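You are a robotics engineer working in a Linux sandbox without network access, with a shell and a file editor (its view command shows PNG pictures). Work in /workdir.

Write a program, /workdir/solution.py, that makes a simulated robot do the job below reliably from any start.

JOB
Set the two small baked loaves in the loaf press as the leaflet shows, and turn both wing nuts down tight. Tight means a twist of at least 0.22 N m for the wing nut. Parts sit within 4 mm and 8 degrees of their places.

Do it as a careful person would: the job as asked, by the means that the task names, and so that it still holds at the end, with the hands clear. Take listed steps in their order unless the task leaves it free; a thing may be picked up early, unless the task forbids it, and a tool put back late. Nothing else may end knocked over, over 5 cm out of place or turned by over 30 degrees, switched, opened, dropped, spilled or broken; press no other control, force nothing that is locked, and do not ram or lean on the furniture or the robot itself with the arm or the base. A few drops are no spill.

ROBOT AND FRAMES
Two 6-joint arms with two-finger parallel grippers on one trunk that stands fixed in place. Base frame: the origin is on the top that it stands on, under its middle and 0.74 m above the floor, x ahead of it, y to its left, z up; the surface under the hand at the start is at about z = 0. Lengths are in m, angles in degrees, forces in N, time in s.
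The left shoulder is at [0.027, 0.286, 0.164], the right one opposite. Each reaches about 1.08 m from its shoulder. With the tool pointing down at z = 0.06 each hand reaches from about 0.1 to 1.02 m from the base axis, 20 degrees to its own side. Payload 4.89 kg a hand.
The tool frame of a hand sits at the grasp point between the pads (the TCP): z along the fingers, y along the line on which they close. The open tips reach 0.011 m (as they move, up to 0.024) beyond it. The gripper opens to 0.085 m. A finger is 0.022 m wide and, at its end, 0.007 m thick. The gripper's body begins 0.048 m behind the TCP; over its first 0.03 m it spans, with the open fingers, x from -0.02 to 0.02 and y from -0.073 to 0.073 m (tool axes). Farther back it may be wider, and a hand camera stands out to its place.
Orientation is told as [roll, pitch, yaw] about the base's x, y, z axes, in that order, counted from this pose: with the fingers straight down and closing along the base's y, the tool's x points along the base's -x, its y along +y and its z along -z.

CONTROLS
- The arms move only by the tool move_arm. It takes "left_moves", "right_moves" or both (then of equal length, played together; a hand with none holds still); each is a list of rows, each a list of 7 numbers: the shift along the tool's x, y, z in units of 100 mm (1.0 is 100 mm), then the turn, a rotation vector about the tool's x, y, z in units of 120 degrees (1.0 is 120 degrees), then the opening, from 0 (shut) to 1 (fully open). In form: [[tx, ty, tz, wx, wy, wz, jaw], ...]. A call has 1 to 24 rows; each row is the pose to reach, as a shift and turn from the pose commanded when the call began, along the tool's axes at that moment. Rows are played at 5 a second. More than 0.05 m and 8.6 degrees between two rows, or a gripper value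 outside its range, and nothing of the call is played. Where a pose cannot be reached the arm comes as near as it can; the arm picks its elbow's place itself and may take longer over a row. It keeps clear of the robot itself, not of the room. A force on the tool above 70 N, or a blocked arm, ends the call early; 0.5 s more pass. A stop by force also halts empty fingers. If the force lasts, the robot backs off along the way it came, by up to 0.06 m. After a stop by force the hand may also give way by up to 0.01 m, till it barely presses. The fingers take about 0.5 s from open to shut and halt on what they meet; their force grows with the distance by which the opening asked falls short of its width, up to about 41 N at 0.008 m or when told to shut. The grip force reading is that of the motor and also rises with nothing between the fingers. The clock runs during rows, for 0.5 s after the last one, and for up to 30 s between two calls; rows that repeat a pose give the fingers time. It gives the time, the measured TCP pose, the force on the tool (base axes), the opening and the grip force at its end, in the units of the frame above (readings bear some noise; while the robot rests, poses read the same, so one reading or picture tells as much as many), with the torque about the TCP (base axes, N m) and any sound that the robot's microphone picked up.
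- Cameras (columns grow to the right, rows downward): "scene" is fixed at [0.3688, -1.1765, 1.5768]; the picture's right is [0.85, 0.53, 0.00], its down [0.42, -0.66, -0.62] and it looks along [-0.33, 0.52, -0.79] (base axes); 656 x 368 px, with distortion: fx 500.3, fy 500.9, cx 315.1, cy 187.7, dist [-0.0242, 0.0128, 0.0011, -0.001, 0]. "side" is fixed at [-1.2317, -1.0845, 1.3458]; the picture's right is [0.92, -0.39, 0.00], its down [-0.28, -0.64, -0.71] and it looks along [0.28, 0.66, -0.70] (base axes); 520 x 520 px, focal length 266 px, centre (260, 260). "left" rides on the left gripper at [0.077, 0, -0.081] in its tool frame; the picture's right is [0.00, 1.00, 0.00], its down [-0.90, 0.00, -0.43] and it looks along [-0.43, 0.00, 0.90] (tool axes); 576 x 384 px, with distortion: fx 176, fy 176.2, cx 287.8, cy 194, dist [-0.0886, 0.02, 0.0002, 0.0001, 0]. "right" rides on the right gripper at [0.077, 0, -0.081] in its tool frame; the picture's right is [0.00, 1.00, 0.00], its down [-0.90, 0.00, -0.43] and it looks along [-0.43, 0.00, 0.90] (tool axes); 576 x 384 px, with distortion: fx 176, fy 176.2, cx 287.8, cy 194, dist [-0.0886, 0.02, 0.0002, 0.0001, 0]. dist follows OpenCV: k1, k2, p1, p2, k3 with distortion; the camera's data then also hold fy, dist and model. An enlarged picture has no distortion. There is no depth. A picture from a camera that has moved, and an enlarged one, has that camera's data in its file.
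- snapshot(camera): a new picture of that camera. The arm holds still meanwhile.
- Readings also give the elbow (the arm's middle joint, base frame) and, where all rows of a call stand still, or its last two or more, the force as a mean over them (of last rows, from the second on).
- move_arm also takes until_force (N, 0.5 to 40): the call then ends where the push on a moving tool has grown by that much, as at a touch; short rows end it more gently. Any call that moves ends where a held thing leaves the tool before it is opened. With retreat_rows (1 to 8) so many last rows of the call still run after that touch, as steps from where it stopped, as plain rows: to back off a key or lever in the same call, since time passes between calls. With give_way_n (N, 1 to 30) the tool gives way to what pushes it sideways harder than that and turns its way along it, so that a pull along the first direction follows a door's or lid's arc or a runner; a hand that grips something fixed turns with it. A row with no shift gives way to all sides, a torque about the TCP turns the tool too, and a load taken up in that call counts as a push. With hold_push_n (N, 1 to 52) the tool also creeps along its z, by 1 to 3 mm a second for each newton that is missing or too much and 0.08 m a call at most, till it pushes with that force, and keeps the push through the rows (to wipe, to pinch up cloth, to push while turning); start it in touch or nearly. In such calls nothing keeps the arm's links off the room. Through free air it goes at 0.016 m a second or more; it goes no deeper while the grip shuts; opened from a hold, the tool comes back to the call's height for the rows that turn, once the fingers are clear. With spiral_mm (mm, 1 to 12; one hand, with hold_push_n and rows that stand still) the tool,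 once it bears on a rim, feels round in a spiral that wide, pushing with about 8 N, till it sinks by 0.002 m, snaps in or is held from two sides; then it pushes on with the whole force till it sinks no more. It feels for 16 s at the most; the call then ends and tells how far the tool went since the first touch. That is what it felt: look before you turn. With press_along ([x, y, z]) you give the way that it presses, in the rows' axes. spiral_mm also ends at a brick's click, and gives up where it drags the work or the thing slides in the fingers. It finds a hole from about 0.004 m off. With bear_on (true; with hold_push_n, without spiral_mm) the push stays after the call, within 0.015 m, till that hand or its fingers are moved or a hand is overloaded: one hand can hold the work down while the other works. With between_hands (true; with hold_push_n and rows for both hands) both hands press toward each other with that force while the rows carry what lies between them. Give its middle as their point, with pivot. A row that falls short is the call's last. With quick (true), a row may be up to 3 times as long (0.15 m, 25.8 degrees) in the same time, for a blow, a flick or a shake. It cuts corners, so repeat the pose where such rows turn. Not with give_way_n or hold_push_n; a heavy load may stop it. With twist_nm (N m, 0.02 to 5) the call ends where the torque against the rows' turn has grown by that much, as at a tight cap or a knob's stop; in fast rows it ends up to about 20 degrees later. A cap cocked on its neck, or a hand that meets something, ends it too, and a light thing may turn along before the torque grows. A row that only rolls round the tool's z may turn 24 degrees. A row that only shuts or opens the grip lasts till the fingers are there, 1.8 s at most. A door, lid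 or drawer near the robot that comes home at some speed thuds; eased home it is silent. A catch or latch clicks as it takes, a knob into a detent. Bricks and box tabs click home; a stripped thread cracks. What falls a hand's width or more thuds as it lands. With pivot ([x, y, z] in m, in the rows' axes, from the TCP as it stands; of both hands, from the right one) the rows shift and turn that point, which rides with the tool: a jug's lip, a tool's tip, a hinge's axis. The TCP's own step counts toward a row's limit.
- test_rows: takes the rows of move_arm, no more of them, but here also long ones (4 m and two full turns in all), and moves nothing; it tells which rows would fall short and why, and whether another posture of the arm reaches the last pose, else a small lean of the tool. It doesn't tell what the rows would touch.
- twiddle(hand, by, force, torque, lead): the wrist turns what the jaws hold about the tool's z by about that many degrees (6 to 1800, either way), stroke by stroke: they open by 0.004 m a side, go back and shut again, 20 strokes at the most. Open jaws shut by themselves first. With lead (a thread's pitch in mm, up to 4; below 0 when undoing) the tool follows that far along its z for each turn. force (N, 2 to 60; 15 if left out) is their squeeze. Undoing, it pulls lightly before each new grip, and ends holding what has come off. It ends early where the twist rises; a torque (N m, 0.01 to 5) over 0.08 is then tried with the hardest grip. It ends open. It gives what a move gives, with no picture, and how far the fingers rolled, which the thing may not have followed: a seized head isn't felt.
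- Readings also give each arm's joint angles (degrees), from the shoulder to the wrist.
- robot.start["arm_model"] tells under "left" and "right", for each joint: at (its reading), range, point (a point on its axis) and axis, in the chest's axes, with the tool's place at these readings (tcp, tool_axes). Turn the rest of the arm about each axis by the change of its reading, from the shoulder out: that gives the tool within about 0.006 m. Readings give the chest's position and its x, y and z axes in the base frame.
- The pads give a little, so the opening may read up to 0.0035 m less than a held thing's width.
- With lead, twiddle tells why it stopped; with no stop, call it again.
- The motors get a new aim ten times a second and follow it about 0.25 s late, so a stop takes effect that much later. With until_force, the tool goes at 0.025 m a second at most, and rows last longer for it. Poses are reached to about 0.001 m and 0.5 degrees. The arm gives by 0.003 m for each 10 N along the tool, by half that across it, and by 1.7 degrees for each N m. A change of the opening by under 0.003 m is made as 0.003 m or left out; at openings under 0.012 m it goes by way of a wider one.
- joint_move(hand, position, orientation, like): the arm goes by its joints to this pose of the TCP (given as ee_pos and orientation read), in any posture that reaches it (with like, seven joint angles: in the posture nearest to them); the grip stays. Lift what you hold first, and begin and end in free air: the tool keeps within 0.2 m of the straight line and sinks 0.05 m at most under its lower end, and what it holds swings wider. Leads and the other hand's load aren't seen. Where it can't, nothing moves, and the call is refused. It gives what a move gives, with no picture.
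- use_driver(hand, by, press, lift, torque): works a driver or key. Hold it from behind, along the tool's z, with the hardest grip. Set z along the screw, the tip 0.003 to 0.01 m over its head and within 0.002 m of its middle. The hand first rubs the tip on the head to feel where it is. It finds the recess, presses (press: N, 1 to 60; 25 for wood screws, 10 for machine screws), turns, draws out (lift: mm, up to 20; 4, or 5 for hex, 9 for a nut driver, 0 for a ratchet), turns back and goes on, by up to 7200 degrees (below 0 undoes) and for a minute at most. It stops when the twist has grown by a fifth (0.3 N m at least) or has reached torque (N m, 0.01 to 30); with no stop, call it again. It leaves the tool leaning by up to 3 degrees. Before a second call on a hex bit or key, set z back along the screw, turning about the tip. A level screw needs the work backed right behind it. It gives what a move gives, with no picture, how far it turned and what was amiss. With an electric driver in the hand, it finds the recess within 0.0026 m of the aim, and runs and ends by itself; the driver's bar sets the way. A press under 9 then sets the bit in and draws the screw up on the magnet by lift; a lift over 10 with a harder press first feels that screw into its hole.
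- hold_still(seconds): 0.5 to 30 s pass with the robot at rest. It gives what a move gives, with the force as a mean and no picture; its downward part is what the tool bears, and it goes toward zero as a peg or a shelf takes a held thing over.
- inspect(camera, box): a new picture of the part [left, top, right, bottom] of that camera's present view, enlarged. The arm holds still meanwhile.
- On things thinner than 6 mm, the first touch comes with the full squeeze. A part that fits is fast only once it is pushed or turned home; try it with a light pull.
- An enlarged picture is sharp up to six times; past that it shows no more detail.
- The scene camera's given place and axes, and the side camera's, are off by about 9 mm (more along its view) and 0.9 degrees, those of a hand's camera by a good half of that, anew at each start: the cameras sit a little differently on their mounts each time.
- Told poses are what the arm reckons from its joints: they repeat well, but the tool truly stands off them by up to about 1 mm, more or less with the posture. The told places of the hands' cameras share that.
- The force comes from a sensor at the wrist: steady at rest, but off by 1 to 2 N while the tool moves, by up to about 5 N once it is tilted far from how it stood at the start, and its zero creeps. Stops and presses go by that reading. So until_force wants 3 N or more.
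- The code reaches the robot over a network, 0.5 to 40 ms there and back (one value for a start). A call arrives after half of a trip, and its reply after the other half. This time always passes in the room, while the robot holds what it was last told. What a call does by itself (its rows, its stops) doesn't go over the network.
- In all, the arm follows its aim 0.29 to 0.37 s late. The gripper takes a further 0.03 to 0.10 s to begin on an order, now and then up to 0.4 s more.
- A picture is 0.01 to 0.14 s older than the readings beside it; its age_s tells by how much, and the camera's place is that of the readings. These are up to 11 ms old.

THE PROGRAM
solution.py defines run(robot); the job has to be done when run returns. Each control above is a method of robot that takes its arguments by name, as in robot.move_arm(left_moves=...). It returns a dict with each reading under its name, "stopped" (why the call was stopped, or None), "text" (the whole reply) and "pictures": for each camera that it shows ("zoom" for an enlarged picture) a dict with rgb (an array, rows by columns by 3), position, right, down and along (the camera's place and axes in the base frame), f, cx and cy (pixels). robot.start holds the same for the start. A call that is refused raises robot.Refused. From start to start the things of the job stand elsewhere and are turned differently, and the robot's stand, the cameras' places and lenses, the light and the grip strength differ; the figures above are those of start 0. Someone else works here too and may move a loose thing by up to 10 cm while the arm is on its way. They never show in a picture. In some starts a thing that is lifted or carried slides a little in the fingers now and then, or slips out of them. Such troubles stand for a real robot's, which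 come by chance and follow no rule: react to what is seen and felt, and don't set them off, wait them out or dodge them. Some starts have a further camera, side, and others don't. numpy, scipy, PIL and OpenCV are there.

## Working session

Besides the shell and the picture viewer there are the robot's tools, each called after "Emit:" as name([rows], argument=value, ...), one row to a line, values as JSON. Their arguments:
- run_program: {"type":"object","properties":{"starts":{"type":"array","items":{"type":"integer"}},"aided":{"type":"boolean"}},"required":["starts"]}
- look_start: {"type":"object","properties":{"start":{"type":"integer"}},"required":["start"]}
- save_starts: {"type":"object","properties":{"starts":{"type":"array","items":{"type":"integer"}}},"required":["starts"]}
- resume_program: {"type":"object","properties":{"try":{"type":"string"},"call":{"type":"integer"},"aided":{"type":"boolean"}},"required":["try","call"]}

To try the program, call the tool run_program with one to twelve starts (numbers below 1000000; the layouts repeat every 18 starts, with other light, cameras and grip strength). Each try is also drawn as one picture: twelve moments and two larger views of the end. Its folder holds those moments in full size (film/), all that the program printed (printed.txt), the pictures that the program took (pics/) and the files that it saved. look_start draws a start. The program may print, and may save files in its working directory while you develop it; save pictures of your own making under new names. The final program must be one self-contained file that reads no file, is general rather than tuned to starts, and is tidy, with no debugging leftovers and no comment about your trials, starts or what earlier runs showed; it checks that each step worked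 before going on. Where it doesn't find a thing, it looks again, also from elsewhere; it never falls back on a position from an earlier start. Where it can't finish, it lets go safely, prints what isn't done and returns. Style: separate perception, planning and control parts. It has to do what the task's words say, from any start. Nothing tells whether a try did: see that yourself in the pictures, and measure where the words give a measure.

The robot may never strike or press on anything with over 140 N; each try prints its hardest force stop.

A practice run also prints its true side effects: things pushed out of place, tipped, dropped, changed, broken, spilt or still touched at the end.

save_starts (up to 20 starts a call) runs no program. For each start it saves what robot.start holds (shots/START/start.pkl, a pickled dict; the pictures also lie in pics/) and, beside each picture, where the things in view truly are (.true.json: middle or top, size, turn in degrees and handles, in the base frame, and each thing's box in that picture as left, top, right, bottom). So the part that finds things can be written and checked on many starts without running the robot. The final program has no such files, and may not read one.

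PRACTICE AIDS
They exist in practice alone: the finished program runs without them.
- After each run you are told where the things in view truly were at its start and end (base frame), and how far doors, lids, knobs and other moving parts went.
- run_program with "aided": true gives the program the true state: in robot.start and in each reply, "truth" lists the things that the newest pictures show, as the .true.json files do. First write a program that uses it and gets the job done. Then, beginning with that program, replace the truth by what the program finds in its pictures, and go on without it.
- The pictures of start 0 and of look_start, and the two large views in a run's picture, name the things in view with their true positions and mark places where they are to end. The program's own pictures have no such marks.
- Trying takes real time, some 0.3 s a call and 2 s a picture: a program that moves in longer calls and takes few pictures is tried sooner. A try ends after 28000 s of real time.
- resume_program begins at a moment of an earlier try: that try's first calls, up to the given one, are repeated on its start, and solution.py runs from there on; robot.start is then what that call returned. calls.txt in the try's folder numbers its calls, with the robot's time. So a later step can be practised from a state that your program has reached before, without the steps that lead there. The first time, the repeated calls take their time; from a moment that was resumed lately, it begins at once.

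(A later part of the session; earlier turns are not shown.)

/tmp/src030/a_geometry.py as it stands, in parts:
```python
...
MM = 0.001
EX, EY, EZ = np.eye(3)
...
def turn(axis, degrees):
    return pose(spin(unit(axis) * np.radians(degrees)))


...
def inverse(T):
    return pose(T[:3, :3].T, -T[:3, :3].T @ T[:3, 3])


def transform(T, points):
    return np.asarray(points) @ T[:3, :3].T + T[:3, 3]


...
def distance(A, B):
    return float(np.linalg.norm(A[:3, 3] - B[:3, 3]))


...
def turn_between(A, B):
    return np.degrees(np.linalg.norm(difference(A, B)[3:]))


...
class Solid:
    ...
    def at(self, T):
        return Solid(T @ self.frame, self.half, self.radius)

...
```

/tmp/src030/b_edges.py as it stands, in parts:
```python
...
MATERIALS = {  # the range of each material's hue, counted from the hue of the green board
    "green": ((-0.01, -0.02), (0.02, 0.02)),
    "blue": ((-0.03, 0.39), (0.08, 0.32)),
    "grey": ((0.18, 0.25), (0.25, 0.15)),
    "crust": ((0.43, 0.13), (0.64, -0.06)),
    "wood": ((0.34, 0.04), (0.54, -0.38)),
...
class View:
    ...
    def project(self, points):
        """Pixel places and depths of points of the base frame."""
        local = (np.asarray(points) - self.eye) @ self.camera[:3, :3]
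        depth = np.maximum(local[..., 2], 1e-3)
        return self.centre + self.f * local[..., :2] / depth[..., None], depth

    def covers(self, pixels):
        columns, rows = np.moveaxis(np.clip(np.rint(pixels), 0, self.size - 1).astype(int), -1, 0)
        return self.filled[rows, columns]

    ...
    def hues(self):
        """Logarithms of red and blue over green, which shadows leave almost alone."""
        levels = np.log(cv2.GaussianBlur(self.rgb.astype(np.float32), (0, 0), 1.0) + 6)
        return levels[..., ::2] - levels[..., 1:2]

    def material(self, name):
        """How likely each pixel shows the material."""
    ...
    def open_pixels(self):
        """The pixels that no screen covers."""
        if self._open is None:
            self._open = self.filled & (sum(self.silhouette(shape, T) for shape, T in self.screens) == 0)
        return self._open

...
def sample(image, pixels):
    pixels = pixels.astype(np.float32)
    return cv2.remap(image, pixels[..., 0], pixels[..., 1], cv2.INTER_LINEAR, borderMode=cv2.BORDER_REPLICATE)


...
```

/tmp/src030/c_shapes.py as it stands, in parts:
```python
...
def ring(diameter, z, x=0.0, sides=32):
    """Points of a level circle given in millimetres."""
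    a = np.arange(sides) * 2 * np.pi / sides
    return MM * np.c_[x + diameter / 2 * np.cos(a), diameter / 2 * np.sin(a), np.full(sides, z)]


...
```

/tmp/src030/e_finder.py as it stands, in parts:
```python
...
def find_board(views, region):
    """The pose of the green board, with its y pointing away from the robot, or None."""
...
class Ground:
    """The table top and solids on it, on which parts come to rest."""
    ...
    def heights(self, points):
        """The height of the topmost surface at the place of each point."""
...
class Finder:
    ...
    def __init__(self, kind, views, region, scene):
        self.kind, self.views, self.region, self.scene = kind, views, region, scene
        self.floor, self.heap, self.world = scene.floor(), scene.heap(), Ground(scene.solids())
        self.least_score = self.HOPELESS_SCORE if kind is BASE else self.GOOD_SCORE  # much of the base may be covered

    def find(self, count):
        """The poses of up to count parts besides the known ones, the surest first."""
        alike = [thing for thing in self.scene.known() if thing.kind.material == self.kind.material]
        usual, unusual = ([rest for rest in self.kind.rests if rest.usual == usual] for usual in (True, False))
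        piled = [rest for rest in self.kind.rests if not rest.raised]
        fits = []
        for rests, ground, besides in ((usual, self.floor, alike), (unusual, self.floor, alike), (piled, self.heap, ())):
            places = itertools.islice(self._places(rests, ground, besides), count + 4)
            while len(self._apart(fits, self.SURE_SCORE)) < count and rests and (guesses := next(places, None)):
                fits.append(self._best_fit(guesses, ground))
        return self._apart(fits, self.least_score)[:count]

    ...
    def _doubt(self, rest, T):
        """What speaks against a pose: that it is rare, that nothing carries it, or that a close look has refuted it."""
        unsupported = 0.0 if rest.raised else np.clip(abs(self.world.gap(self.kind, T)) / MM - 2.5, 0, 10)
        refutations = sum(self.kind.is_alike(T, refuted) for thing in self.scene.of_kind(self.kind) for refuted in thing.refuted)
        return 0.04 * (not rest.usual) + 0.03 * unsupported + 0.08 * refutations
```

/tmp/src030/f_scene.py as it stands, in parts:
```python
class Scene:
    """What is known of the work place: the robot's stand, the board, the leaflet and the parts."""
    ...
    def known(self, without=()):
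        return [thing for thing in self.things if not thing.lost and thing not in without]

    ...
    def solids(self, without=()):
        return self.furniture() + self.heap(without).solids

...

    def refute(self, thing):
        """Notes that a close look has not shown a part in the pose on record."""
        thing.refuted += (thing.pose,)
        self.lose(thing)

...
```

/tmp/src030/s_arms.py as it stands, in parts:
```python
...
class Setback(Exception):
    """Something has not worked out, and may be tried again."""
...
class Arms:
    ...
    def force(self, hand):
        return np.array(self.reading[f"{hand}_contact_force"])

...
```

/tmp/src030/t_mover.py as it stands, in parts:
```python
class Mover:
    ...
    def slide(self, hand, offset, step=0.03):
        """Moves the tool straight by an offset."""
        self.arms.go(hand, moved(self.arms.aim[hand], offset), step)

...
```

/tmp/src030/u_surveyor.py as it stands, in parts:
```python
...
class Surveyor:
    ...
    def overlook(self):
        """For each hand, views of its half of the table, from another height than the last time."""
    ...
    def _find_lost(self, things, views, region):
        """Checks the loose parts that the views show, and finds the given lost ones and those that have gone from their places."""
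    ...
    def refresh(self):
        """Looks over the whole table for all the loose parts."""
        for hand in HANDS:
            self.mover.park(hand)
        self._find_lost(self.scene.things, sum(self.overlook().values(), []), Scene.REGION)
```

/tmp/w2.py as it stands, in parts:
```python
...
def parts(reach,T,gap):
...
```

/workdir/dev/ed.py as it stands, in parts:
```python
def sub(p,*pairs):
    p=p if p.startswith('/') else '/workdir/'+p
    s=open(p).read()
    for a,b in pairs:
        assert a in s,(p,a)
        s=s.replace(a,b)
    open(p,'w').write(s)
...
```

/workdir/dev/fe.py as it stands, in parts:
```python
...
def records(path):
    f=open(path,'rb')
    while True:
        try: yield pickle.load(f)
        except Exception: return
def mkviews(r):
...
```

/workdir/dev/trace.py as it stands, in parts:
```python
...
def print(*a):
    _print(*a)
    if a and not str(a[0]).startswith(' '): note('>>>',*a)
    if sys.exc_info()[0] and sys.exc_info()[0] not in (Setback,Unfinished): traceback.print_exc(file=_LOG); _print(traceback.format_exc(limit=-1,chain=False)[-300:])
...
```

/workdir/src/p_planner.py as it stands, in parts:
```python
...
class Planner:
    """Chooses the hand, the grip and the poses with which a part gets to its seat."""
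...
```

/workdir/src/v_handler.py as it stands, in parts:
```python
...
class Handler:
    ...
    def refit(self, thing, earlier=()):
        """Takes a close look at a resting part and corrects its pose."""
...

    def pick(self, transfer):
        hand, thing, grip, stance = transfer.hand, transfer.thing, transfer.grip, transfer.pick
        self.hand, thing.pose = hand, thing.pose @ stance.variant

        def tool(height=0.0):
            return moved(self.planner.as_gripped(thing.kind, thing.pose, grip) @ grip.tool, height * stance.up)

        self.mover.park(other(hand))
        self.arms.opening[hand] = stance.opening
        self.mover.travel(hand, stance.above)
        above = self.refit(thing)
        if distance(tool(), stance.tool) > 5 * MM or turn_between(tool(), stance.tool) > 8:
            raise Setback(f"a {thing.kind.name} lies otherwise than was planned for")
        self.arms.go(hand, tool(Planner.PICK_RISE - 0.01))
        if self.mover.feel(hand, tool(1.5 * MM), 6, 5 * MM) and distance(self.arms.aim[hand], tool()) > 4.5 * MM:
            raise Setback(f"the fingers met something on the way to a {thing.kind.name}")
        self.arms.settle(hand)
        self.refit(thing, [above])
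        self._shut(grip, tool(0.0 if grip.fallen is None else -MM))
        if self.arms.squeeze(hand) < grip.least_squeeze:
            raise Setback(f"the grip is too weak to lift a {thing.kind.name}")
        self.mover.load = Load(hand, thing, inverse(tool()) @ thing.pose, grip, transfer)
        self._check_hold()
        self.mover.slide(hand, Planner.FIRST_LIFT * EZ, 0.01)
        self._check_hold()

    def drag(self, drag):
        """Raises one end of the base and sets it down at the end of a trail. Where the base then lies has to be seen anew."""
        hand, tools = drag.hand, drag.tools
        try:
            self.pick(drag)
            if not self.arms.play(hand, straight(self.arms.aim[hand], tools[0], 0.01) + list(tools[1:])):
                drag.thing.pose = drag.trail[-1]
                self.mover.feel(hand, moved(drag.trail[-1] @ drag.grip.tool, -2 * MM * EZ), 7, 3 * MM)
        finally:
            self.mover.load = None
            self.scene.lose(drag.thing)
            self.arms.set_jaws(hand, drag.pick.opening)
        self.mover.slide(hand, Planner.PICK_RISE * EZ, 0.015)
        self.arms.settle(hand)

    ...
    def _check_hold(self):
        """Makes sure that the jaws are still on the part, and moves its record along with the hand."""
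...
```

```bash
cd /workdir && cat dev/dumpfind.py dev/fe.py dev/fv.py dev/pics.py; cat src/d_kinds.py
```

```text
def _dump_find(s,things,views,region):
    import pickle
    V=[dict(png=cv2.imencode('.png',v.rgb)[1].tobytes(),f=v.f,centre=v.centre,tool=v.tool,camera=v.camera,filled=np.packbits(v.filled),green=v.green,
            screens=[(dict(sh.__dict__),T) for sh,T in v.screens]) for v in views]
    sc=s.scene; who=sys._getframe(2).f_code.co_name
    with open(_FINDS[0],'ab') as f:
        pickle.dump(dict(n=_R[0].n,who=who,views=V,region=region,board=sc.board,leaflet=sc.leaflet,pegs=[p.frame for p in sc.pegs],
            things=[(t.kind.name,t.pose,t.lost,t.placed,t in things) for t in sc.things],truths=list(_R[0].truths)[-(16 if who!='search' else 8) if who!='survey' else 0:]),f)
_FINDS=['finds.pkl']
wrap(Surveyor,'_find_lost',before=_dump_find)
"""fe.py [files or patterns]: replays the recorded finder calls and compares with the truth"""
exec(open('/workdir/dev/dv.py').read())
import pickle,time,os
NAMES={'base':'base','bar':'bar','mould':'mould','plate':'plate','loaf':'baked loaf','spacer':'spacer','washer':'washer','wing nut':'nut'}
KN={k.name:k for k in KINDS}
def records(path):
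    f=open(path,'rb')
    while True:
        try: yield pickle.load(f)
        except Exception: return
def mkviews(r):
    out=[]
    for d in r['views']:
        rgb=cv2.imdecode(np.frombuffer(d['png'],np.uint8),1); h,w=rgb.shape[:2]
        v=View(rgb,d['f'],d['centre'],d['tool'],inverse(d['tool'])@d['camera'],np.unpackbits(d['filled'])[:h*w].reshape(h,w).astype(bool)); v.green=d['green']
        for sd,T in d['screens']:
            sh=Shape(1); sh.__dict__.update(sd); v.add_screen(sh,T)
        out.append(v)
    return out
def mkscene(r):
    sc=Scene([np.array([0.06,0.42,0]),np.array([0.06,-0.42,0])]); sc.board,sc.leaflet=r['board'],r['leaflet']
    sc.pegs=[Solid(F,PEG_SOLID.half,PEG_SOLID.radius) for F in r['pegs']]
    for t,(k,T,lost,placed,wanted) in zip(sc.things,r['things']): t.pose,t.lost,t.placed=T,lost,placed
    return sc,[t for t,e in zip(sc.things,r['things']) if e[4]]
def truth_of(r):
    tr={}
    for L in r['truths']:
        for t in L or ():
            for k,n in NAMES.items():
                if n in t['name'] and 'leaflet' not in t['name'] and not (k=='base' and 'base' not in t['name']):
                    tr[t['name'],tuple(np.round(t['centre'],2))]=(k,np.array(t['centre']),t['yaw'],t['tilt'])
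    return tr
def report(sc,tr,things):
    bad=[]
    for t in things:
        c=[v for v in tr.values() if v[0]==t.kind.name]
        if t.lost: 
            free=[v for v in c if not any(np.linalg.norm(o.middle-v[1])<0.008 for o in sc.known() if o.kind is t.kind)]
            bad.append(f"LOST {t.kind.name} true "+' '.join(f"{(v[1]*1e3).round()} t{v[3]}" for v in free)); continue
        if not c: continue
        v=min(c,key=lambda v:np.linalg.norm(t.middle-v[1])); e=(t.middle-v[1])*1e3
        tilt=angle(t.pose[:3,2],EZ); tt=v[3]
        if t.kind.flips: tilt,tt=min(tilt,180-tilt),min(tt,180-tt)
        if np.linalg.norm(e)>3.5 or abs(tilt-tt)>6: bad.append(f"OFF {t.kind.name} at {(t.middle*1e3).round()} e{e.round(1)} tilt {tilt:.0f}/{tt:.0f}")
    for a,b in itertools.combinations(sc.known(),2):
        if a.kind is b.kind and np.linalg.norm(a.middle-b.middle)<0.01: bad.append('TWIN '+a.kind.name)
    return bad
if __name__=='__main__' and 'fe.py' in sys.argv[0]:
    for pat in sys.argv[1:]:
        pat,_,only=pat.partition(':')
        for path in sorted(glob.glob(f'/workdir/data/*{pat}*.pkl')):
            for i,r in enumerate(records(path)):
                if only and not (only==r['who'] or only=='later' and r['who']!='survey' or str(i) in only.split(',')): continue
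                sc,want=mkscene(r); views=mkviews(r); t0=time.time(); su=Surveyor(type('M',(),dict(load=None)),None,sc); was=[t.lost for t in sc.things]; P=[t.pose for t in sc.things]
                names=','.join(t.kind.name for t in want) if len(want)<3 else 'all'
                if os.environ.get('LIST'): print(os.path.basename(path),i,r['who'],names,len(views),[k for k,T,lost,p,w in r['things'] if lost] if len(want)<3 else ''); continue
                su._find_lost(want,views,r['region'])
                print(os.path.basename(path)[:-4],i,r['who'],names,f'{time.time()-t0:.0f}s',report(sc,truth_of(r),list(dict.fromkeys(want))),['GONE '+t.kind.name+'?'*t.lost for t,w,p in zip(sc.things,was,P) if not w and (t.lost or t.pose is not p) and not t.placed] or '',flush=True)
"""fv.py FILE:i:kind ...: crops of the views round what the finder finds"""
import sys; args=sys.argv[1:]; sys.argv=['x']
exec(open('/workdir/dev/fe.py').read())
ims=[];lab=[]
for a in args:
    f,i,k,*at=a.split(':'); r=list(records(glob.glob(f'/workdir/data/*{f}*.pkl')[0]))[int(i)]; sc,want=mkscene(r); views=mkviews(r); kind=[x for x in KINDS if k in x.name][0]
    log=[]; o=Finder._apart
    def ap(s,fits,ls):
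        if s.kind is kind: log[:]=fits
        return o(s,fits,ls)
    Finder._apart=ap; before=[t.pose for t in sc.things]
    Surveyor(type('M',(),dict(load=None)),None,sc)._find_lost(want,views,r['region']); Finder._apart=o
    print(a,[(round(x.score,2),(transform(x.pose,kind.middle)*1e3).round().tolist(),round(angle(x.pose[:3,2],EZ))) for x in sorted(log,key=lambda x:-x.score)[:5]])
    print('   true',[((v[1]*1e3).round().tolist(),v[3]) for v in truth_of(r).values() if v[0]==kind.name])
    ts=[t for t,b in zip(sc.things,before) if t.kind is kind and t.pose is not None and (t.pose is not b or t.lost)]
    c=np.array([float(x) for x in at[0].split(',')])/1e3 if at else ts[-1].middle
    for v in views:
        p,d=v.project(c); R=(kind.radius+.025)*v.f/d
        if not v.covers(p): continue
        M=np.array([[150/R,0,150-p[0]*150/R],[0,150/R,150-p[1]*150/R]]); im=cv2.warpAffine(v.rgb,M,(300,300),flags=cv2.INTER_CUBIC)
        for t in ts:
            P=transform(t.pose,kind.shape.outline(transform(inverse(t.pose),v.eye))[0])
            for u in v.project(P)[0]@M[:,:2].T+M[:,2]: cv2.circle(im,tuple(np.round(u*8).astype(int)),6,(255,0,255),-1,cv2.LINE_AA,3)
        ims.append(im); lab.append(a[4:22])
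sheet(ims,'/tmp/s.png',cols=4 if len(ims)<13 else 5,size=(300,300),labels=lab)
"""pics.py RUNDIR n1 n2 ...: sheet of the zoom pictures at these calls (or range a-b), with last fits drawn"""
import sys; sys.path.insert(0,'/workdir/dev')
from logs import *
exec(open('/workdir/solution.py').read().split('class Recorder')[0])
import pickle
run=sys.argv[1]; L=load(f'/workdir/runs/{run}/log.pkl'); want=[]
draw='-n' not in sys.argv
for a in sys.argv[2:]:
    if a=='-n': continue
    want+=list(range(int(a.split('-')[0]),int(a.split('-')[-1])+1))
F=[]; f=open(f'/workdir/runs/{run}/fits.pkl','rb')
while True:
    try: F.append(pickle.load(f))
    except Exception: break
KN={k.name:k for k in KINDS}; ims=[];lab=[]
for n in want:
    if n<len(L) and 'zoom' in L[n]['reply'].get('pictures',{}):
        im=pic(L[n])['rgb'].copy(); im=cv2.resize(im,None,fx=1,fy=1); best={}
        for q in F:
            if q['n']==n and (q['kind'] not in best or q['score']>best[q['kind']]['score']+0.06): best[q['kind']]=q
        for q in best.values() if draw else ():
            v=View(im,q['f'],q['centre'],np.eye(4),q['cam']); P,_=KN[q['kind']].shape.outline(transform(inverse(q['pose']),v.eye))
            for p in v.project(transform(q['pose'],P))[0]: cv2.circle(im,(int(p[0]*8),int(p[1]*8)),6,(255,0,255),-1,cv2.LINE_AA,3)
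        ims.append(im); lab.append(f"{n} "+' '.join(f"{q['kind']} {q['score']:.2f}" for q in best.values()))
sheet(ims,'/tmp/s.png',cols=3 if len(ims)>4 else 2,size=(528,352) if len(ims)>4 else (720,480),labels=lab)


def box_solid(length, width, bottom, top, x=0.0, y=0.0, radius=0.0):
    return Solid(shift(x * MM, y * MM, (bottom + top) / 2 * MM), MM * np.array([length, width, top - bottom]) / 2, radius * MM)


def drum_solid(diameter, bottom, top, x=0.0):
    return box_solid(diameter, diameter, bottom, top, x, radius=diameter / 2)


@dataclass
class Rest:
    """A way in which a part can lie on a level floor."""
    tip: np.ndarray         # its turn from upright
    period: float           # the turn about the vertical that brings it to the same look
    usual: bool = True
    rolls: bool = False     # whether it may also have rolled about its own z
    raised: float = 0.0     # the height of a holder under it

    @property
    def tilt(self):
        return angle(self.tip[:3, 2], EZ)


@dataclass
class Kind:
    name: str
    count: int
    material: str
    shape: Shape
    solids: list
    rests: list
    turns: int              # how many turns about its z leave it looking the same
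    least_score: float      # a right fit to a close view scores more than this
    flips: bool = False     # whether it is the same upside down
    yaw_step: float = 15.0  # how finely its turn has to be guessed before a fit
    walls: Shape = None     # if it is hollow
    colour_level: float = 0.7  # the share of its height at which its colour shows best from above
    teeters: tuple = ()     # tilts from which it falls upright, for standing it up with a less steep hand

    def __post_init__(self):
        corners = self.shape.corners
        self.middle = (corners.min(0) + corners.max(0)) / 2
        self.radius = np.linalg.norm(corners - self.middle, axis=1).max()
        self.skin = np.vstack([corners, self.shape.samples[:, :3]])
        self.surface = sparse(np.vstack([self.skin, self.shape.face_points()]), np.clip(self.radius / 14, 2 * MM, 7 * MM))
        self.centre = np.average([solid.frame[:3, 3] for solid in self.solids], 0, [solid.half.prod() for solid in self.solids])  # of its mass
        flips = [np.eye(4), shift(z=2 * self.middle[2]) @ turn(EX, 180)][:1 + self.flips]
        self.symmetries = np.array([turn(EZ, 360 * k / self.turns) @ flip for flip in flips for k in range(self.turns)])

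    @property
    def is_round(self):
        return self.turns > 2

    @property
    def landings(self):
        """The ways in which it may be let go on a level floor."""
        return [rest for rest in self.rests if rest.usual and not rest.raised] + [Rest(tip, 360) for tip in self.teeters]

    def landed(self, T):
        """The pose in which it comes to rest when it is let go on a level floor."""
        if not any(5 < angle(T[:3, 2], EZ) < angle(tip[:3, 2], EZ) + 10 for tip in self.teeters):
            return T
        points = transform(T, self.skin)
        pivot = points[points[:, 2].argmin()]
        return shift(*pivot) @ aligning(T[:3, 2], EZ) @ shift(*-pivot) @ T

    def is_alike(self, A, B):
        """Whether it looks about the same in two poses."""
        return any(distance(A, T) < 4 * MM and turn_between(A, T) < 10 for T in B @ self.symmetries)

    def lying(self, rest, yaw):
        """Its pose in a rest with its middle at the origin."""
        return turn(EZ, yaw) @ rest.tip @ shift(*-self.middle)


UPRIGHT = np.eye(4)
BASE = Kind("base", 1, "blue", base_shape(),
            [box_solid(290, 100, 0, SEAT_Z)] + [box_solid(*ridge) for ridge in RIDGES]
            + [drum_solid(*size, x) for x in (-STUD_X, STUD_X) for size in ((15, SEAT_Z, SHOULDER_Z), (8, SHOULDER_Z, STUD_TOP_Z))],
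            [Rest(UPRIGHT, 180)], turns=2, least_score=0.38, yaw_step=3)
BAR = Kind("bar", 1, "wood", bar_shape(), [box_solid(284, 32, 0, 14)],
           [Rest(UPRIGHT, 180), Rest(turn(EX, 90), 180, usual=False)], turns=2, least_score=0.55, flips=True, yaw_step=2)
MOULD = Kind("mould", 2, "grey", mould_shape(),
             [box_solid(91.5, 2.5, 0, 54, y=y) for y in (-27.5, 27.5)]
             + [box_solid(2.5, 57.5, 0, 54, x=x) for x in (-44.5, 44.5)] + [box_solid(91.5, 57.5, 0, 3)],
             [Rest(UPRIGHT, 180), Rest(turn(EX, 180), 180, usual=False)]
             + [Rest(turn(axis, tip), 180, usual=False) for axis in (EX, EY) for tip in (-90, 90)],
             turns=2, least_score=0.38, yaw_step=7.5, walls=mould_walls(), colour_level=1)
PLATE = Kind("plate", 2, "grey", plate_shape(), [box_solid(83, 49, 0, 8), drum_solid(16, 8, 29)],
             [Rest(UPRIGHT, 180), Rest(turn(EX, 131), 360, usual=False), Rest(turn(EY, 149), 360, usual=False),
              Rest(turn(EX, 180), 180, usual=False)], turns=2, least_score=0.4, yaw_step=7.5, teeters=(turn(EX, 50), turn(EY, 60)))
LOAF = Kind("loaf", 2, "crust", Shape(3 * MM).add_solid(block(82, 48, 0, 40, inset=5.5), 5.5 * MM, creases=False),
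            [box_solid(82, 48, 0, 40, radius=5)],
            [Rest(UPRIGHT, 180), Rest(turn(EX, 90), 180, usual=False), Rest(turn(EY, 90), 180, usual=False)],
            turns=2, least_score=0.33, flips=True, yaw_step=7.5)
SPACER = Kind("spacer", 2, "wood", tube_shape(32, 17.3, 30, 2.5 * MM), [drum_solid(32, 0, 30)],
              [Rest(UPRIGHT, 0), Rest(turn(EX, 90), 180, rolls=True)], turns=24, least_score=0.5, flips=True, yaw_step=22.5)
WASHER = Kind("washer", 2, "grey", tube_shape(24, 8.8, 4, 2 * MM), [drum_solid(24, 0, 4)],
              [Rest(UPRIGHT, 0, raised=8 * MM), Rest(UPRIGHT, 0)], turns=24, least_score=0.5, flips=True)
NUT = Kind("wing nut", 2, "grey", nut_shape(), [drum_solid(17, 0, 12), box_solid(42, 3.7, 4, 21)],
           [Rest(UPRIGHT, 180), Rest(turn(EX, 90), 360, rolls=True), Rest(turn(EX, 124), 360, usual=False)],
           turns=2, least_score=0.52, yaw_step=20, teeters=(turn(EX, 26),))
KINDS = (BASE, BAR, MOULD, PLATE, LOAF, SPACER, WASHER, NUT)

BOARD_SHAPE = Shape(12 * MM).add_solid(block(680, 310, 0, 12, inset=1), 1 * MM, creases=False)
BOARD_SOLID = box_solid(680, 310, 0, 12)
PEG_SOLID = drum_solid(13, 12, 25)
LEAFLET_SHAPE = Shape(12 * MM).add_solid(block(420, 326, -0.5, 0.5, y=163), creases=False)
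LEAFLET_SOLID = box_solid(424, 332, -150, 4, y=163)
LEAFLET_BEHIND_BOARD = shift(y=0.164) @ turn(EX, 54)


@dataclass(eq=False)
class Thing:
    kind: Kind
    pose: np.ndarray = None  # where it is, or was last seen
    lost: bool = False
    placed: bool = False
    refuted: tuple = ()      # poses in which a close look has not shown it

    @property
    def middle(self):
        return transform(self.pose, self.kind.middle)

    def resting_belief(self):
        """How far a closer look may correct the pose of the part where it rests."""
        upright, lying = abs(self.pose[2, 2]) > 0.9995, abs(self.pose[2, 2]) < 0.03
        if upright or lying:
            return resting_belief(self.pose, True, lying and any(rest.rolls for rest in self.kind.rests), 3 * MM)
        return belief([3 * MM, 3 * MM, 0.4 * MM], [1.5, 1.5, 5])

    def solids(self):
        return [solid.at(self.pose) for solid in self.kind.solids]
```

```bash
cd /workdir && ls data | head -50; for s in 124 116 123; do cp runs/032_start$s/finds.pkl data/032_start$s.pkl; done; python3 dev/fe.py 032_start124 && python3 dev/fv.py 032_start124:0:washer:470,130,22 032_start124:0:washer:470,-11,22 032_start124:1:washer:470,160,22; grep -n "def material" -A32 src/b_edges.py
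```

```text
017_start54.pkl
017_start55.pkl
017_start56.pkl
017_start57.pkl
017_start60.pkl
017_start62.pkl
017_start63.pkl
017_start64.pkl
017_start65.pkl
017_start66.pkl
017_start67.pkl
017_start68.pkl
027_start54.pkl
027_start56.pkl
027_start57.pkl
027_start58.pkl
027_start59.pkl
027_start62.pkl
027_start63.pkl
027_start66.pkl
027_start68.pkl
027_start69.pkl
027_start70.pkl
027_start71.pkl
032_start124 0 survey all 110s ['OFF plate at [487. 348.  67.] e[ 13.9 457.8  39.8] tilt 147/0', 'OFF washer at [470. -11.  22.] e[  -0.1 -141.2   -0.4] tilt 0/0', 'OFF wing nut at [470. -16.  31.] e[ 0.2 -4.8  8. ] tilt 29/0'] 
032_start124 1 _search_round base 53s [] ['GONE washer', 'GONE washer', 'GONE wing nut?']
032_start124 2 _examine base 2s [] ['GONE washer?', 'GONE washer?']
032_start124 3 _search_round wing nut 2s [] 
032_start124 4 _examine wing nut 2s [] 
032_start124:0:washer:470,130,22 [(0.71, [470.0, 185.0, 22.0], 0), (np.float64(0.59), [471.0, 183.0, 14.0], 0), (0.56, [470.0, -11.0, 22.0], 0), (0.56, [470.0, 130.0, 21.0], 0), (np.float64(0.42), [471.0, 128.0, 15.0], 0)]
   true [([470.0, 185.0, 22.0], 0), ([470.0, 130.0, 22.0], 0)]
032_start124:0:washer:470,-11,22 [(0.71, [470.0, 185.0, 22.0], 0), (np.float64(0.59), [471.0, 183.0, 14.0], 0), (0.56, [470.0, -11.0, 22.0], 0), (0.56, [470.0, 130.0, 21.0], 0), (np.float64(0.42), [471.0, 128.0, 15.0], 0)]
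   true [([470.0, 185.0, 22.0], 0), ([470.0, 130.0, 22.0], 0)]
032_start124:1:washer:470,160,22 [(np.float64(0.49), [462.0, -13.0, 36.0], 52), (np.float64(0.47), [273.0, -145.0, 14.0], 0), (np.float64(0.47), [273.0, -145.0, 14.0], 0), (0.34, [471.0, -17.0, 22.0], 0), (0.32, [544.0, 244.0, 10.0], 0)]
   true [([470.0, 185.0, 22.0], 0), ([470.0, 130.0, 22.0], 0)]
138:    def material(self, name):
139-        """How likely each pixel shows the material."""
140-        if self._materials is None:
141-            hues, fits = self.hues() - self.green.astype(np.float32), {}
142-            for key, ends in MATERIALS.items():
143-                first, last = np.array(ends, np.float32)
144-                along = np.clip((hues - first) @ (last - first) / ((last - first) ** 2).sum(), 0, 1)
145-                fits[key] = np.exp(-((hues - first - along[..., None] * (last - first)) ** 2).sum(2) / (2 * HUE_SPREAD ** 2))
146-            total = sum(fits.values()) + 1e-4
147-            self._materials = {key: fit / total for key, fit in fits.items()}
148-            # Wooden parts differ from the wooden table only by being yellower.
149-            self._materials["wood"] *= np.clip((0.05 - hues[..., 1]) / 0.2, 0, 2)
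150-        return self._materials[name]
151-
152-    def silhouette(self, shape, T, corner=(0, 0), size=None):
153-        """The pixels that a shape covers, in the whole picture or in a window of it."""
154-        mask = np.zeros(tuple(self.size if size is None else size)[::-1], np.uint8)
155-        for piece in shape.pieces:
156-            pixels, depth = self.project(transform(T, piece))
157-            outline = cv2.convexHull(np.rint(8 * np.clip(pixels - corner, -1e4, 1e4)).astype(np.int32))
158-            if depth.max() > 0.01:
159-                cv2.fillConvexPoly(mask, outline, 1, shift=3)
160-        return mask
161-
162-    def open_pixels(self):
163-        """The pixels that no screen covers."""
164-        if self._open is None:
165-            self._open = self.filled & (sum(self.silhouette(shape, T) for shape, T in self.screens) == 0)
166-        return self._open
167-
168-    def add_screen(self, shape, T):
169-        self.screens, self._open = self.screens + [(shape, T)], None
170-
```

View /tmp/s.png

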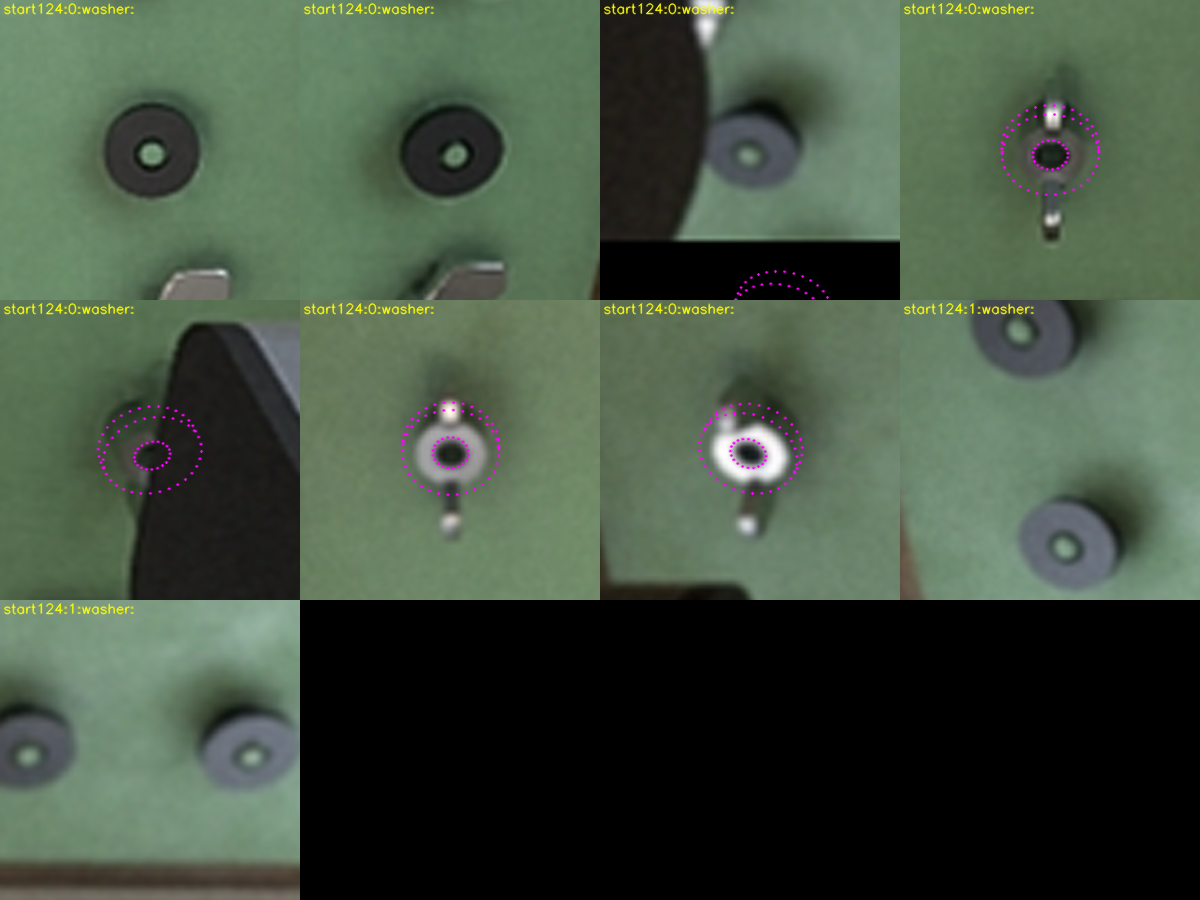

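```bash
cd /workdir && grep -n "MATERIALS\b" -B3 -A8 src/b_edges.py | head -50; grep -n "def hues" -A8 src/b_edges.py; ls runs/*/finds.pkl | wc -l; cat > /tmp/s4.py <<'EOF'
import sys; sys.argv=['x']
exec(open('/workdir/dev/fe.py').read())
out=[]
for path in sorted(glob.glob('/workdir/runs/0[23]*/finds.pkl')):
    try: r=next(records(path))
    except StopIteration: continue
    if r['who']!='survey': continue
    views=mkviews(r); tr={}
    for L in r['truths']:
        for t in L or (): tr[t['name'],tuple(np.round(t['centre'],2))]=t
    for t in tr.values():
        c=np.array(t['centre']); R=turn(EZ,t['yaw'])[:3,:3]
        if t['tilt']>10 and t['tilt']<170: continue
        if 'washer' in t['name']: P=c+ring(8.5,2,sides=12); k='washer'
        elif 'plate' in t['name']: P=c+np.array([(x,y,-6.5) for x in (-32,-22,22,32) for y in (-15,0,15)])*MM@R.T; k='plate'
        elif 'press base' in t['name']: P=c+np.array([(x,y,-50) for x in (-70,-35,35,70) for y in (-15,0,15)])*MM@R.T; k='base'
        else: continue
        for i,v in enumerate(views):
            px=v.project(P)[0]
            if not (v.covers(px).all() and sample(v.open_pixels().astype(np.uint8),px[None]).all()): continue
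            h=np.median(sample(v.hues(),px[None])[0],0)-v.green
            out.append((path.split('/')[-2],k,i,h,np.median(sample(v.material('grey'),px[None])),np.median(sample(v.material('blue'),px[None])),np.median(sample(v.rgb,px[None])[0],0)))
pickle.dump(out,open('/tmp/hues.pkl','wb'))
im=np.full((900,900,3),255,np.uint8)
f=lambda h:(int(450+h[0]*450),int(450-h[1]*450))
for x in np.arange(-1,1.01,.2):
    cv2.line(im,f((x,-1)),f((x,1)),(220,220,220)); cv2.line(im,f((-1,x)),f((1,x)),(220,220,220)); cv2.putText(im,f'{x:.1f}',f((x,-.98)),0,.4,(0,0,0)); cv2.putText(im,f'{x:.1f}',f((-1,x)),0,.4,(0,0,0))
for o in out: cv2.circle(im,f(o[3]),2 if '124' not in o[0] else 5,dict(washer=(0,0,0),plate=(0,0,255),base=(255,0,0))[o[1]],-1 if '124' not in o[0] else 1)
for k,(a,b) in MATERIALS.items(): cv2.line(im,f(a),f(b),(0,160,0),2); cv2.putText(im,k,f(a),0,.5,(0,120,0))
cv2.imwrite('/tmp/s.png',im)
for k in ('washer','plate','base'):
    g=np.array([o[4 if k!='base' else 5] for o in out if o[1]==k]); print(k,len(g),np.percentile(g,[1,3,10,25,50]).round(2))
EOF
time python3 /tmp/s4.py
```

```text
6-
7-PLAIN_GREEN = (-0.19, -0.29)
8-HUE_SPREAD = 0.05
9:MATERIALS = {  # the range of each material's hue, counted from the hue of the green board
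10-    "green": ((-0.01, -0.02), (0.02, 0.02)),
11-    "blue": ((-0.03, 0.39), (0.08, 0.32)),
12-    "grey": ((0.18, 0.25), (0.25, 0.15)),
13-    "crust": ((0.43, 0.13), (0.64, -0.06)),
14-    "wood": ((0.34, 0.04), (0.54, -0.38)),
15-}
16-
17-
--
139-        """How likely each pixel shows the material."""
140-        if self._materials is None:
141-            hues, fits = self.hues() - self.green.astype(np.float32), {}
142:            for key, ends in MATERIALS.items():
143-                first, last = np.array(ends, np.float32)
144-                along = np.clip((hues - first) @ (last - first) / ((last - first) ** 2).sum(), 0, 1)
145-                fits[key] = np.exp(-((hues - first - along[..., None] * (last - first)) ** 2).sum(2) / (2 * HUE_SPREAD ** 2))
146-            total = sum(fits.values()) + 1e-4
147-            self._materials = {key: fit / total for key, fit in fits.items()}
148-            # Wooden parts differ from the wooden table only by being yellower.
149-            self._materials["wood"] *= np.clip((0.05 - hues[..., 1]) / 0.2, 0, 2)
150-        return self._materials[name]
133:    def hues(self):
134-        """Logarithms of red and blue over green, which shadows leave almost alone."""
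135-        levels = np.log(cv2.GaussianBlur(self.rgb.astype(np.float32), (0, 0), 1.0) + 6)
136-        return levels[..., ::2] - levels[..., 1:2]
137-
138-    def material(self, name):
139-        """How likely each pixel shows the material."""
140-        if self._materials is None:
141-            hues, fits = self.hues() - self.green.astype(np.float32), {}
27Traceback (most recent call last):
  File "/tmp/s4.py", line 12, in <module>
    c=np.array(t['centre']); R=turn(EZ,t['yaw'])[:3,:3]
                                       ~^^^^^^^
KeyError: 'yaw'

real	0m2.282s
user	0m2.096s
sys	0m0.241s
```

View /tmp/s.png

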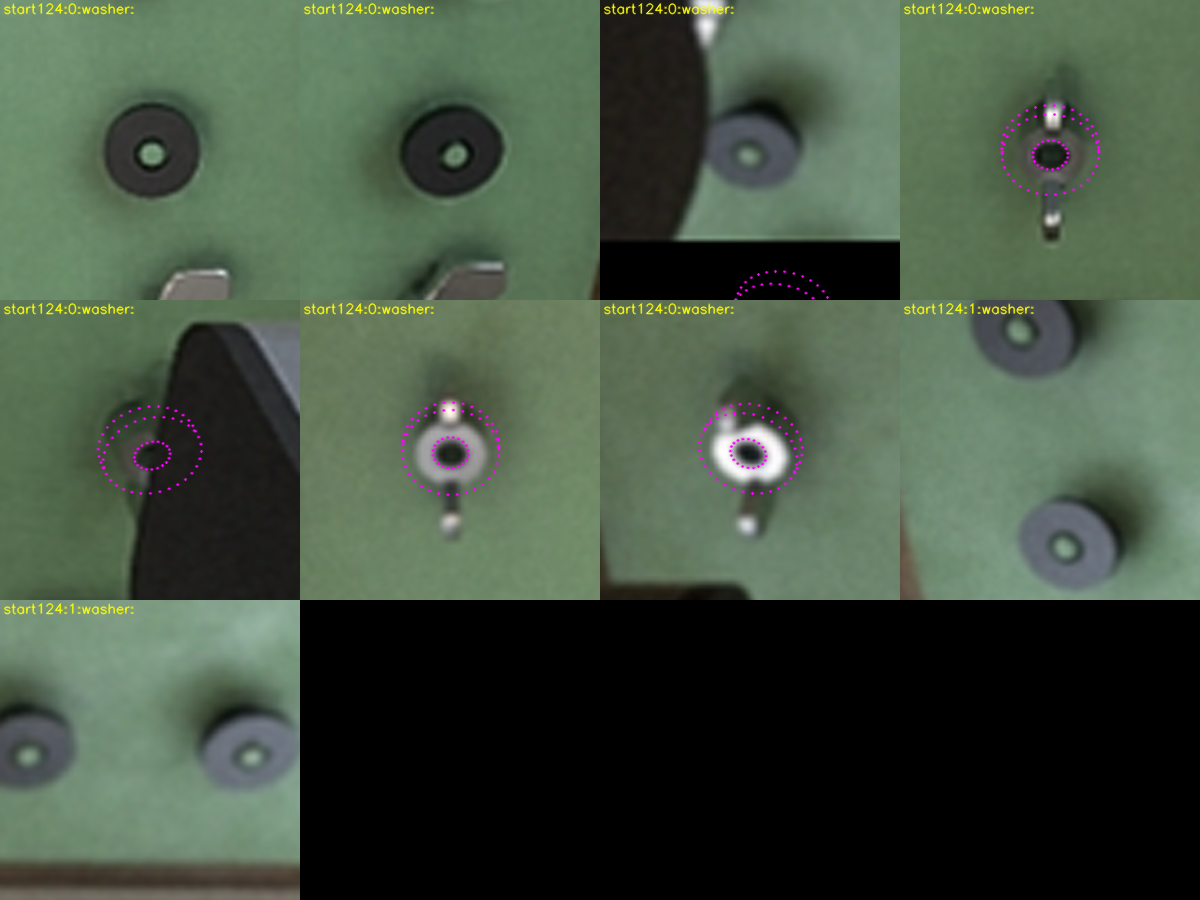

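```bash
cd /workdir && sed -i "s/    for t in tr.values():/    for t in [t for t in tr.values() if 'yaw' in t and 'tilt' in t]:/; s#for path in sorted(glob.glob('/workdir/runs/0\[23\]\*/finds.pkl')):#for path in sorted(glob.glob('/workdir/runs/0[23]*/finds.pkl')+glob.glob('/workdir/data/0[12]*.pkl')):#; s#path.split('/')\[-2\]#path#" /tmp/s4.py && time python3 /tmp/s4.py
```

```text
washer 255 [0.06 0.09 0.18 0.31 0.43]
plate 162 [0.42 0.59 0.98 0.99 1.  ]
base 129 [0.97 0.97 0.99 1.   1.  ]
real	0m57.416s
user	0m55.342s
sys	0m1.159s
```

View /tmp/s.png

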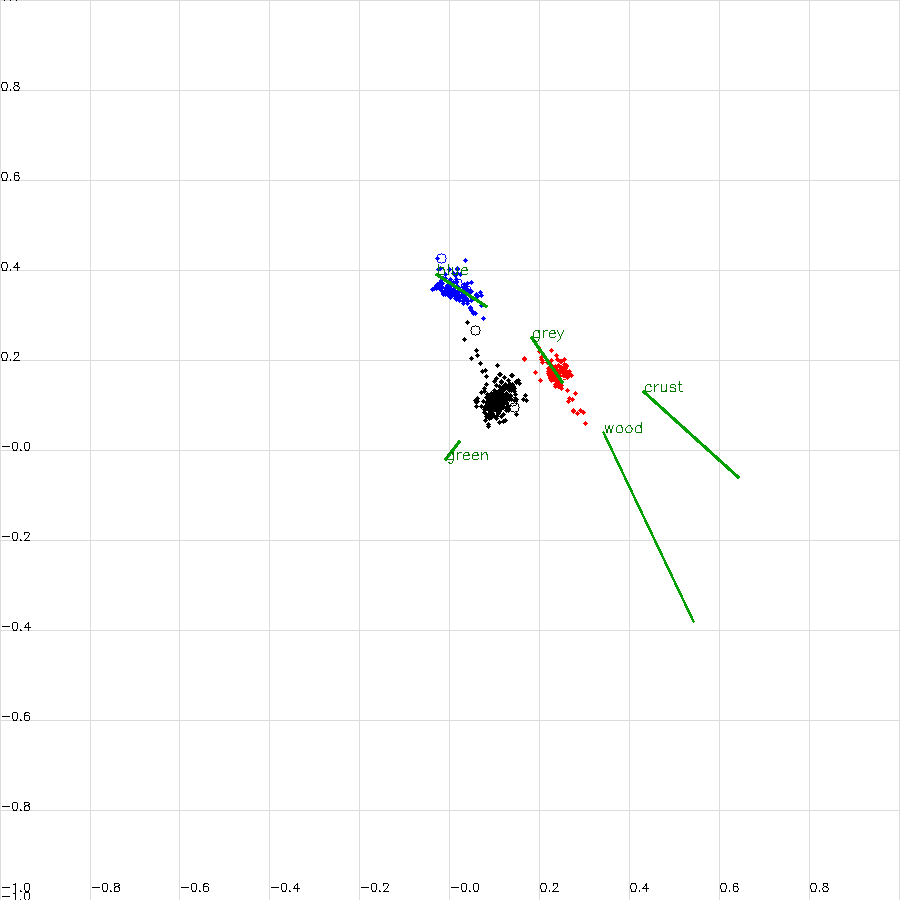

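```bash
cd /workdir && sed -i "s/ring(8.5,2/ring(17,2/" /tmp/s4.py && time python3 /tmp/s4.py
```

```text
washer 237 [0.49 0.87 0.97 0.99 0.99]
plate 162 [0.42 0.59 0.98 0.99 1.  ]
base 129 [0.97 0.97 0.99 1.   1.  ]
real	0m56.733s
user	0m55.181s
sys	0m0.898s
```

View /tmp/s.png

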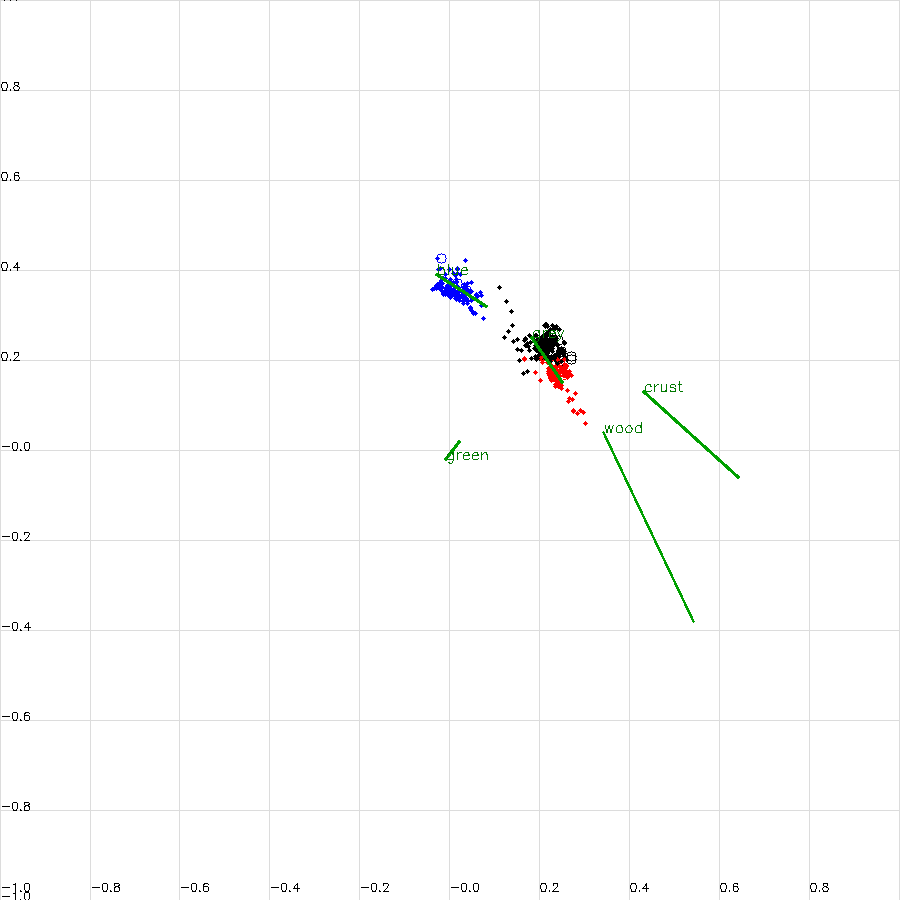

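```bash
cd /workdir && cat > /tmp/e2.py <<'EOF'
exec(open('/workdir/dev/ed.py').read())
sub('src/b_edges.py',('"blue": ((-0.03, 0.39), (0.08, 0.32))','"blue": ((-0.03, 0.39), (0.03, 0.34))'),('"grey": ((0.18, 0.25), (0.25, 0.15))','"grey": ((0.13, 0.33), (0.28, 0.11))'))
EOF
python3 /tmp/e2.py; (python3 dev/fe.py 032_start124 > /tmp/o1.txt &) ; python3 dev/fv.py 032_start124:0:plate:473,-110,22  032_start124:0:plate:545,-296,22; sleep 60; cat /tmp/o1.txt
```

```text
032_start124:0:plate:473,-110,22 [(np.float64(0.71), [473.0, -110.0, 26.0], 0), (np.float64(0.71), [473.0, -110.0, 26.0], 0), (np.float64(0.63), [545.0, -296.0, 20.0], 18), (np.float64(0.63), [545.0, -296.0, 20.0], 18), (np.float64(0.62), [487.0, 348.0, 67.0], 147)]
   true [([473.0, -110.0, 27.0], 0), ([545.0, -296.0, 21.0], 18)]
032_start124:0:plate:545,-296,22 [(np.float64(0.71), [473.0, -110.0, 26.0], 0), (np.float64(0.71), [473.0, -110.0, 26.0], 0), (np.float64(0.63), [545.0, -296.0, 20.0], 18), (np.float64(0.63), [545.0, -296.0, 20.0], 18), (np.float64(0.62), [487.0, 348.0, 67.0], 147)]
   true [([473.0, -110.0, 27.0], 0), ([545.0, -296.0, 21.0], 18)]
032_start124 0 survey all 101s [] 
032_start124 1 _search_round base 39s [] ['GONE washer', 'GONE wing nut']
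032_start124 2 _examine base 2s [] ['GONE washer?', 'GONE washer?']
032_start124 3 _search_round wing nut 1s [] 
032_start124 4 _examine wing nut 2s [] 
```

View /tmp/s.png

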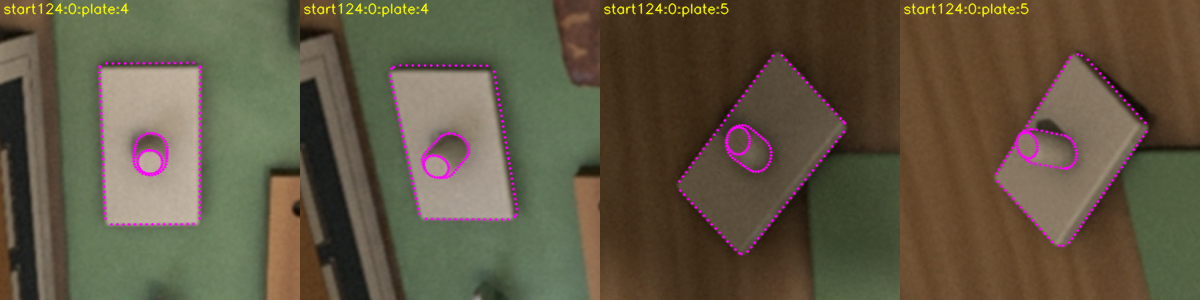

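```bash
cd /workdir && cat > /tmp/e3.py <<'EOF'
exec(open('/workdir/dev/ed.py').read())
sub('src/e_finder.py',
('''        self.least_score = self.HOPELESS''','''        self.alike = [thing for thing in scene.known() if thing.kind.material == kind.material]
        self.least_score = self.HOPELESS'''),
('''        alike = [thing for thing in self.scene.known() if thing.kind.material == self.kind.material]
''',''),
('((usual, self.floor, alike), (unusual, self.floor, alike),','((usual, self.floor, self.alike), (unusual, self.floor, self.alike),'),
('''that it is rare, that nothing carries it, or that a close look has refuted it."""
''','''it is rare, nothing carries it, a known part has the same colour there, or it has been refuted."""
        explained = any(Ground(thing.solids()).heights(transform(T, [self.kind.middle])).any() for thing in self.alike)
'''),
('0.03 * unsupported + 0.08 * refutations','0.03 * unsupported + 0.08 * (explained + refutations)'))
sub('src/v_handler.py',
('''    def pick(self, transfer):
''','''    def pick(self, transfer):
        """Takes a part up a little, and returns the weight that the hand then bears."""
'''),
('''        self.refit(thing, [above])
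''','''        self.refit(thing, [above])
        unloaded = self.arms.force(hand)
'''),
('''        self.mover.slide(hand, Planner.FIRST_LIFT * EZ, 0.01)
        self._check_hold()
''','''        self.mover.slide(hand, Planner.FIRST_LIFT * EZ, 0.01)
        self._check_hold()
        return (unloaded - self.arms.force(hand))[2]
'''),
('''            self.pick(drag)
''','''            if self.pick(drag) < 4:
                raise Setback("the end of the base has not come up")
'''))
sub('src/u_surveyor.py',
('''        self._find_lost(self.scene.things, sum(self.overlook().values(), []), Scene.REGION)
''','''        views = sum(self.overlook().values(), [])
        board = find_board(views, Scene.REGION)
        if board is not None and (distance(board, self.scene.board) > 5 * MM or turn_between(board, self.scene.board) > 1.5):
            self.scene.move_board(board)
        self._find_lost(self.scene.things, views, Scene.REGION)
'''),('"""Looks over the whole table for all the loose parts."""','"""Looks over the whole table for the board and all the loose parts."""'))
sub('src/f_scene.py',('''    def refute(self, thing):''','''    def move_board(self, T):
        self.pegs, self.board = [peg.at(T @ inverse(self.board)) for peg in self.pegs], T

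    def refute(self, thing):'''))
EOF
python3 /tmp/e3.py; grep -n "def at" -A4 src/*.py; for s in 90 91 92 93 94 95 96 97 98 99 100 101; do cp runs/030_start$s/finds.pkl data/030_start$s.pkl; done; for s in 108 111 120 121; do cp runs/032_start$s/finds.pkl data/032_start$s.pkl; done
export OMP_NUM_THREADS=1 OPENBLAS_NUM_THREADS=1; (python3 dev/fe.py 030_ 032_ > /tmp/o1.txt 2>&1 &) ; python3 dev/fe.py 027_ 017_:survey > /tmp/o2.txt 2>&1; sleep 5; while pgrep -f dev/fe.py >/dev/null; do sleep 5; done; grep -v "\[\] *$" /tmp/o1.txt /tmp/o2.txt | cut -c1-230; wc -l /tmp/o1.txt /tmp/o2.txt
```

```text
src/a_geometry.py:134:    def at(self, T):
src/a_geometry.py-135-        return Solid(T @ self.frame, self.half, self.radius)
src/a_geometry.py-136-
src/a_geometry.py-137-    def distances(self, points):
src/a_geometry.py-138-        x, y, z = (np.abs((points - self.frame[:3, 3]) @ self.frame[:3, :3]) - self.half).T
Still running in the background as job /tmp/bash_jobs.1000/cdc8f389047b (pid 11339).
```

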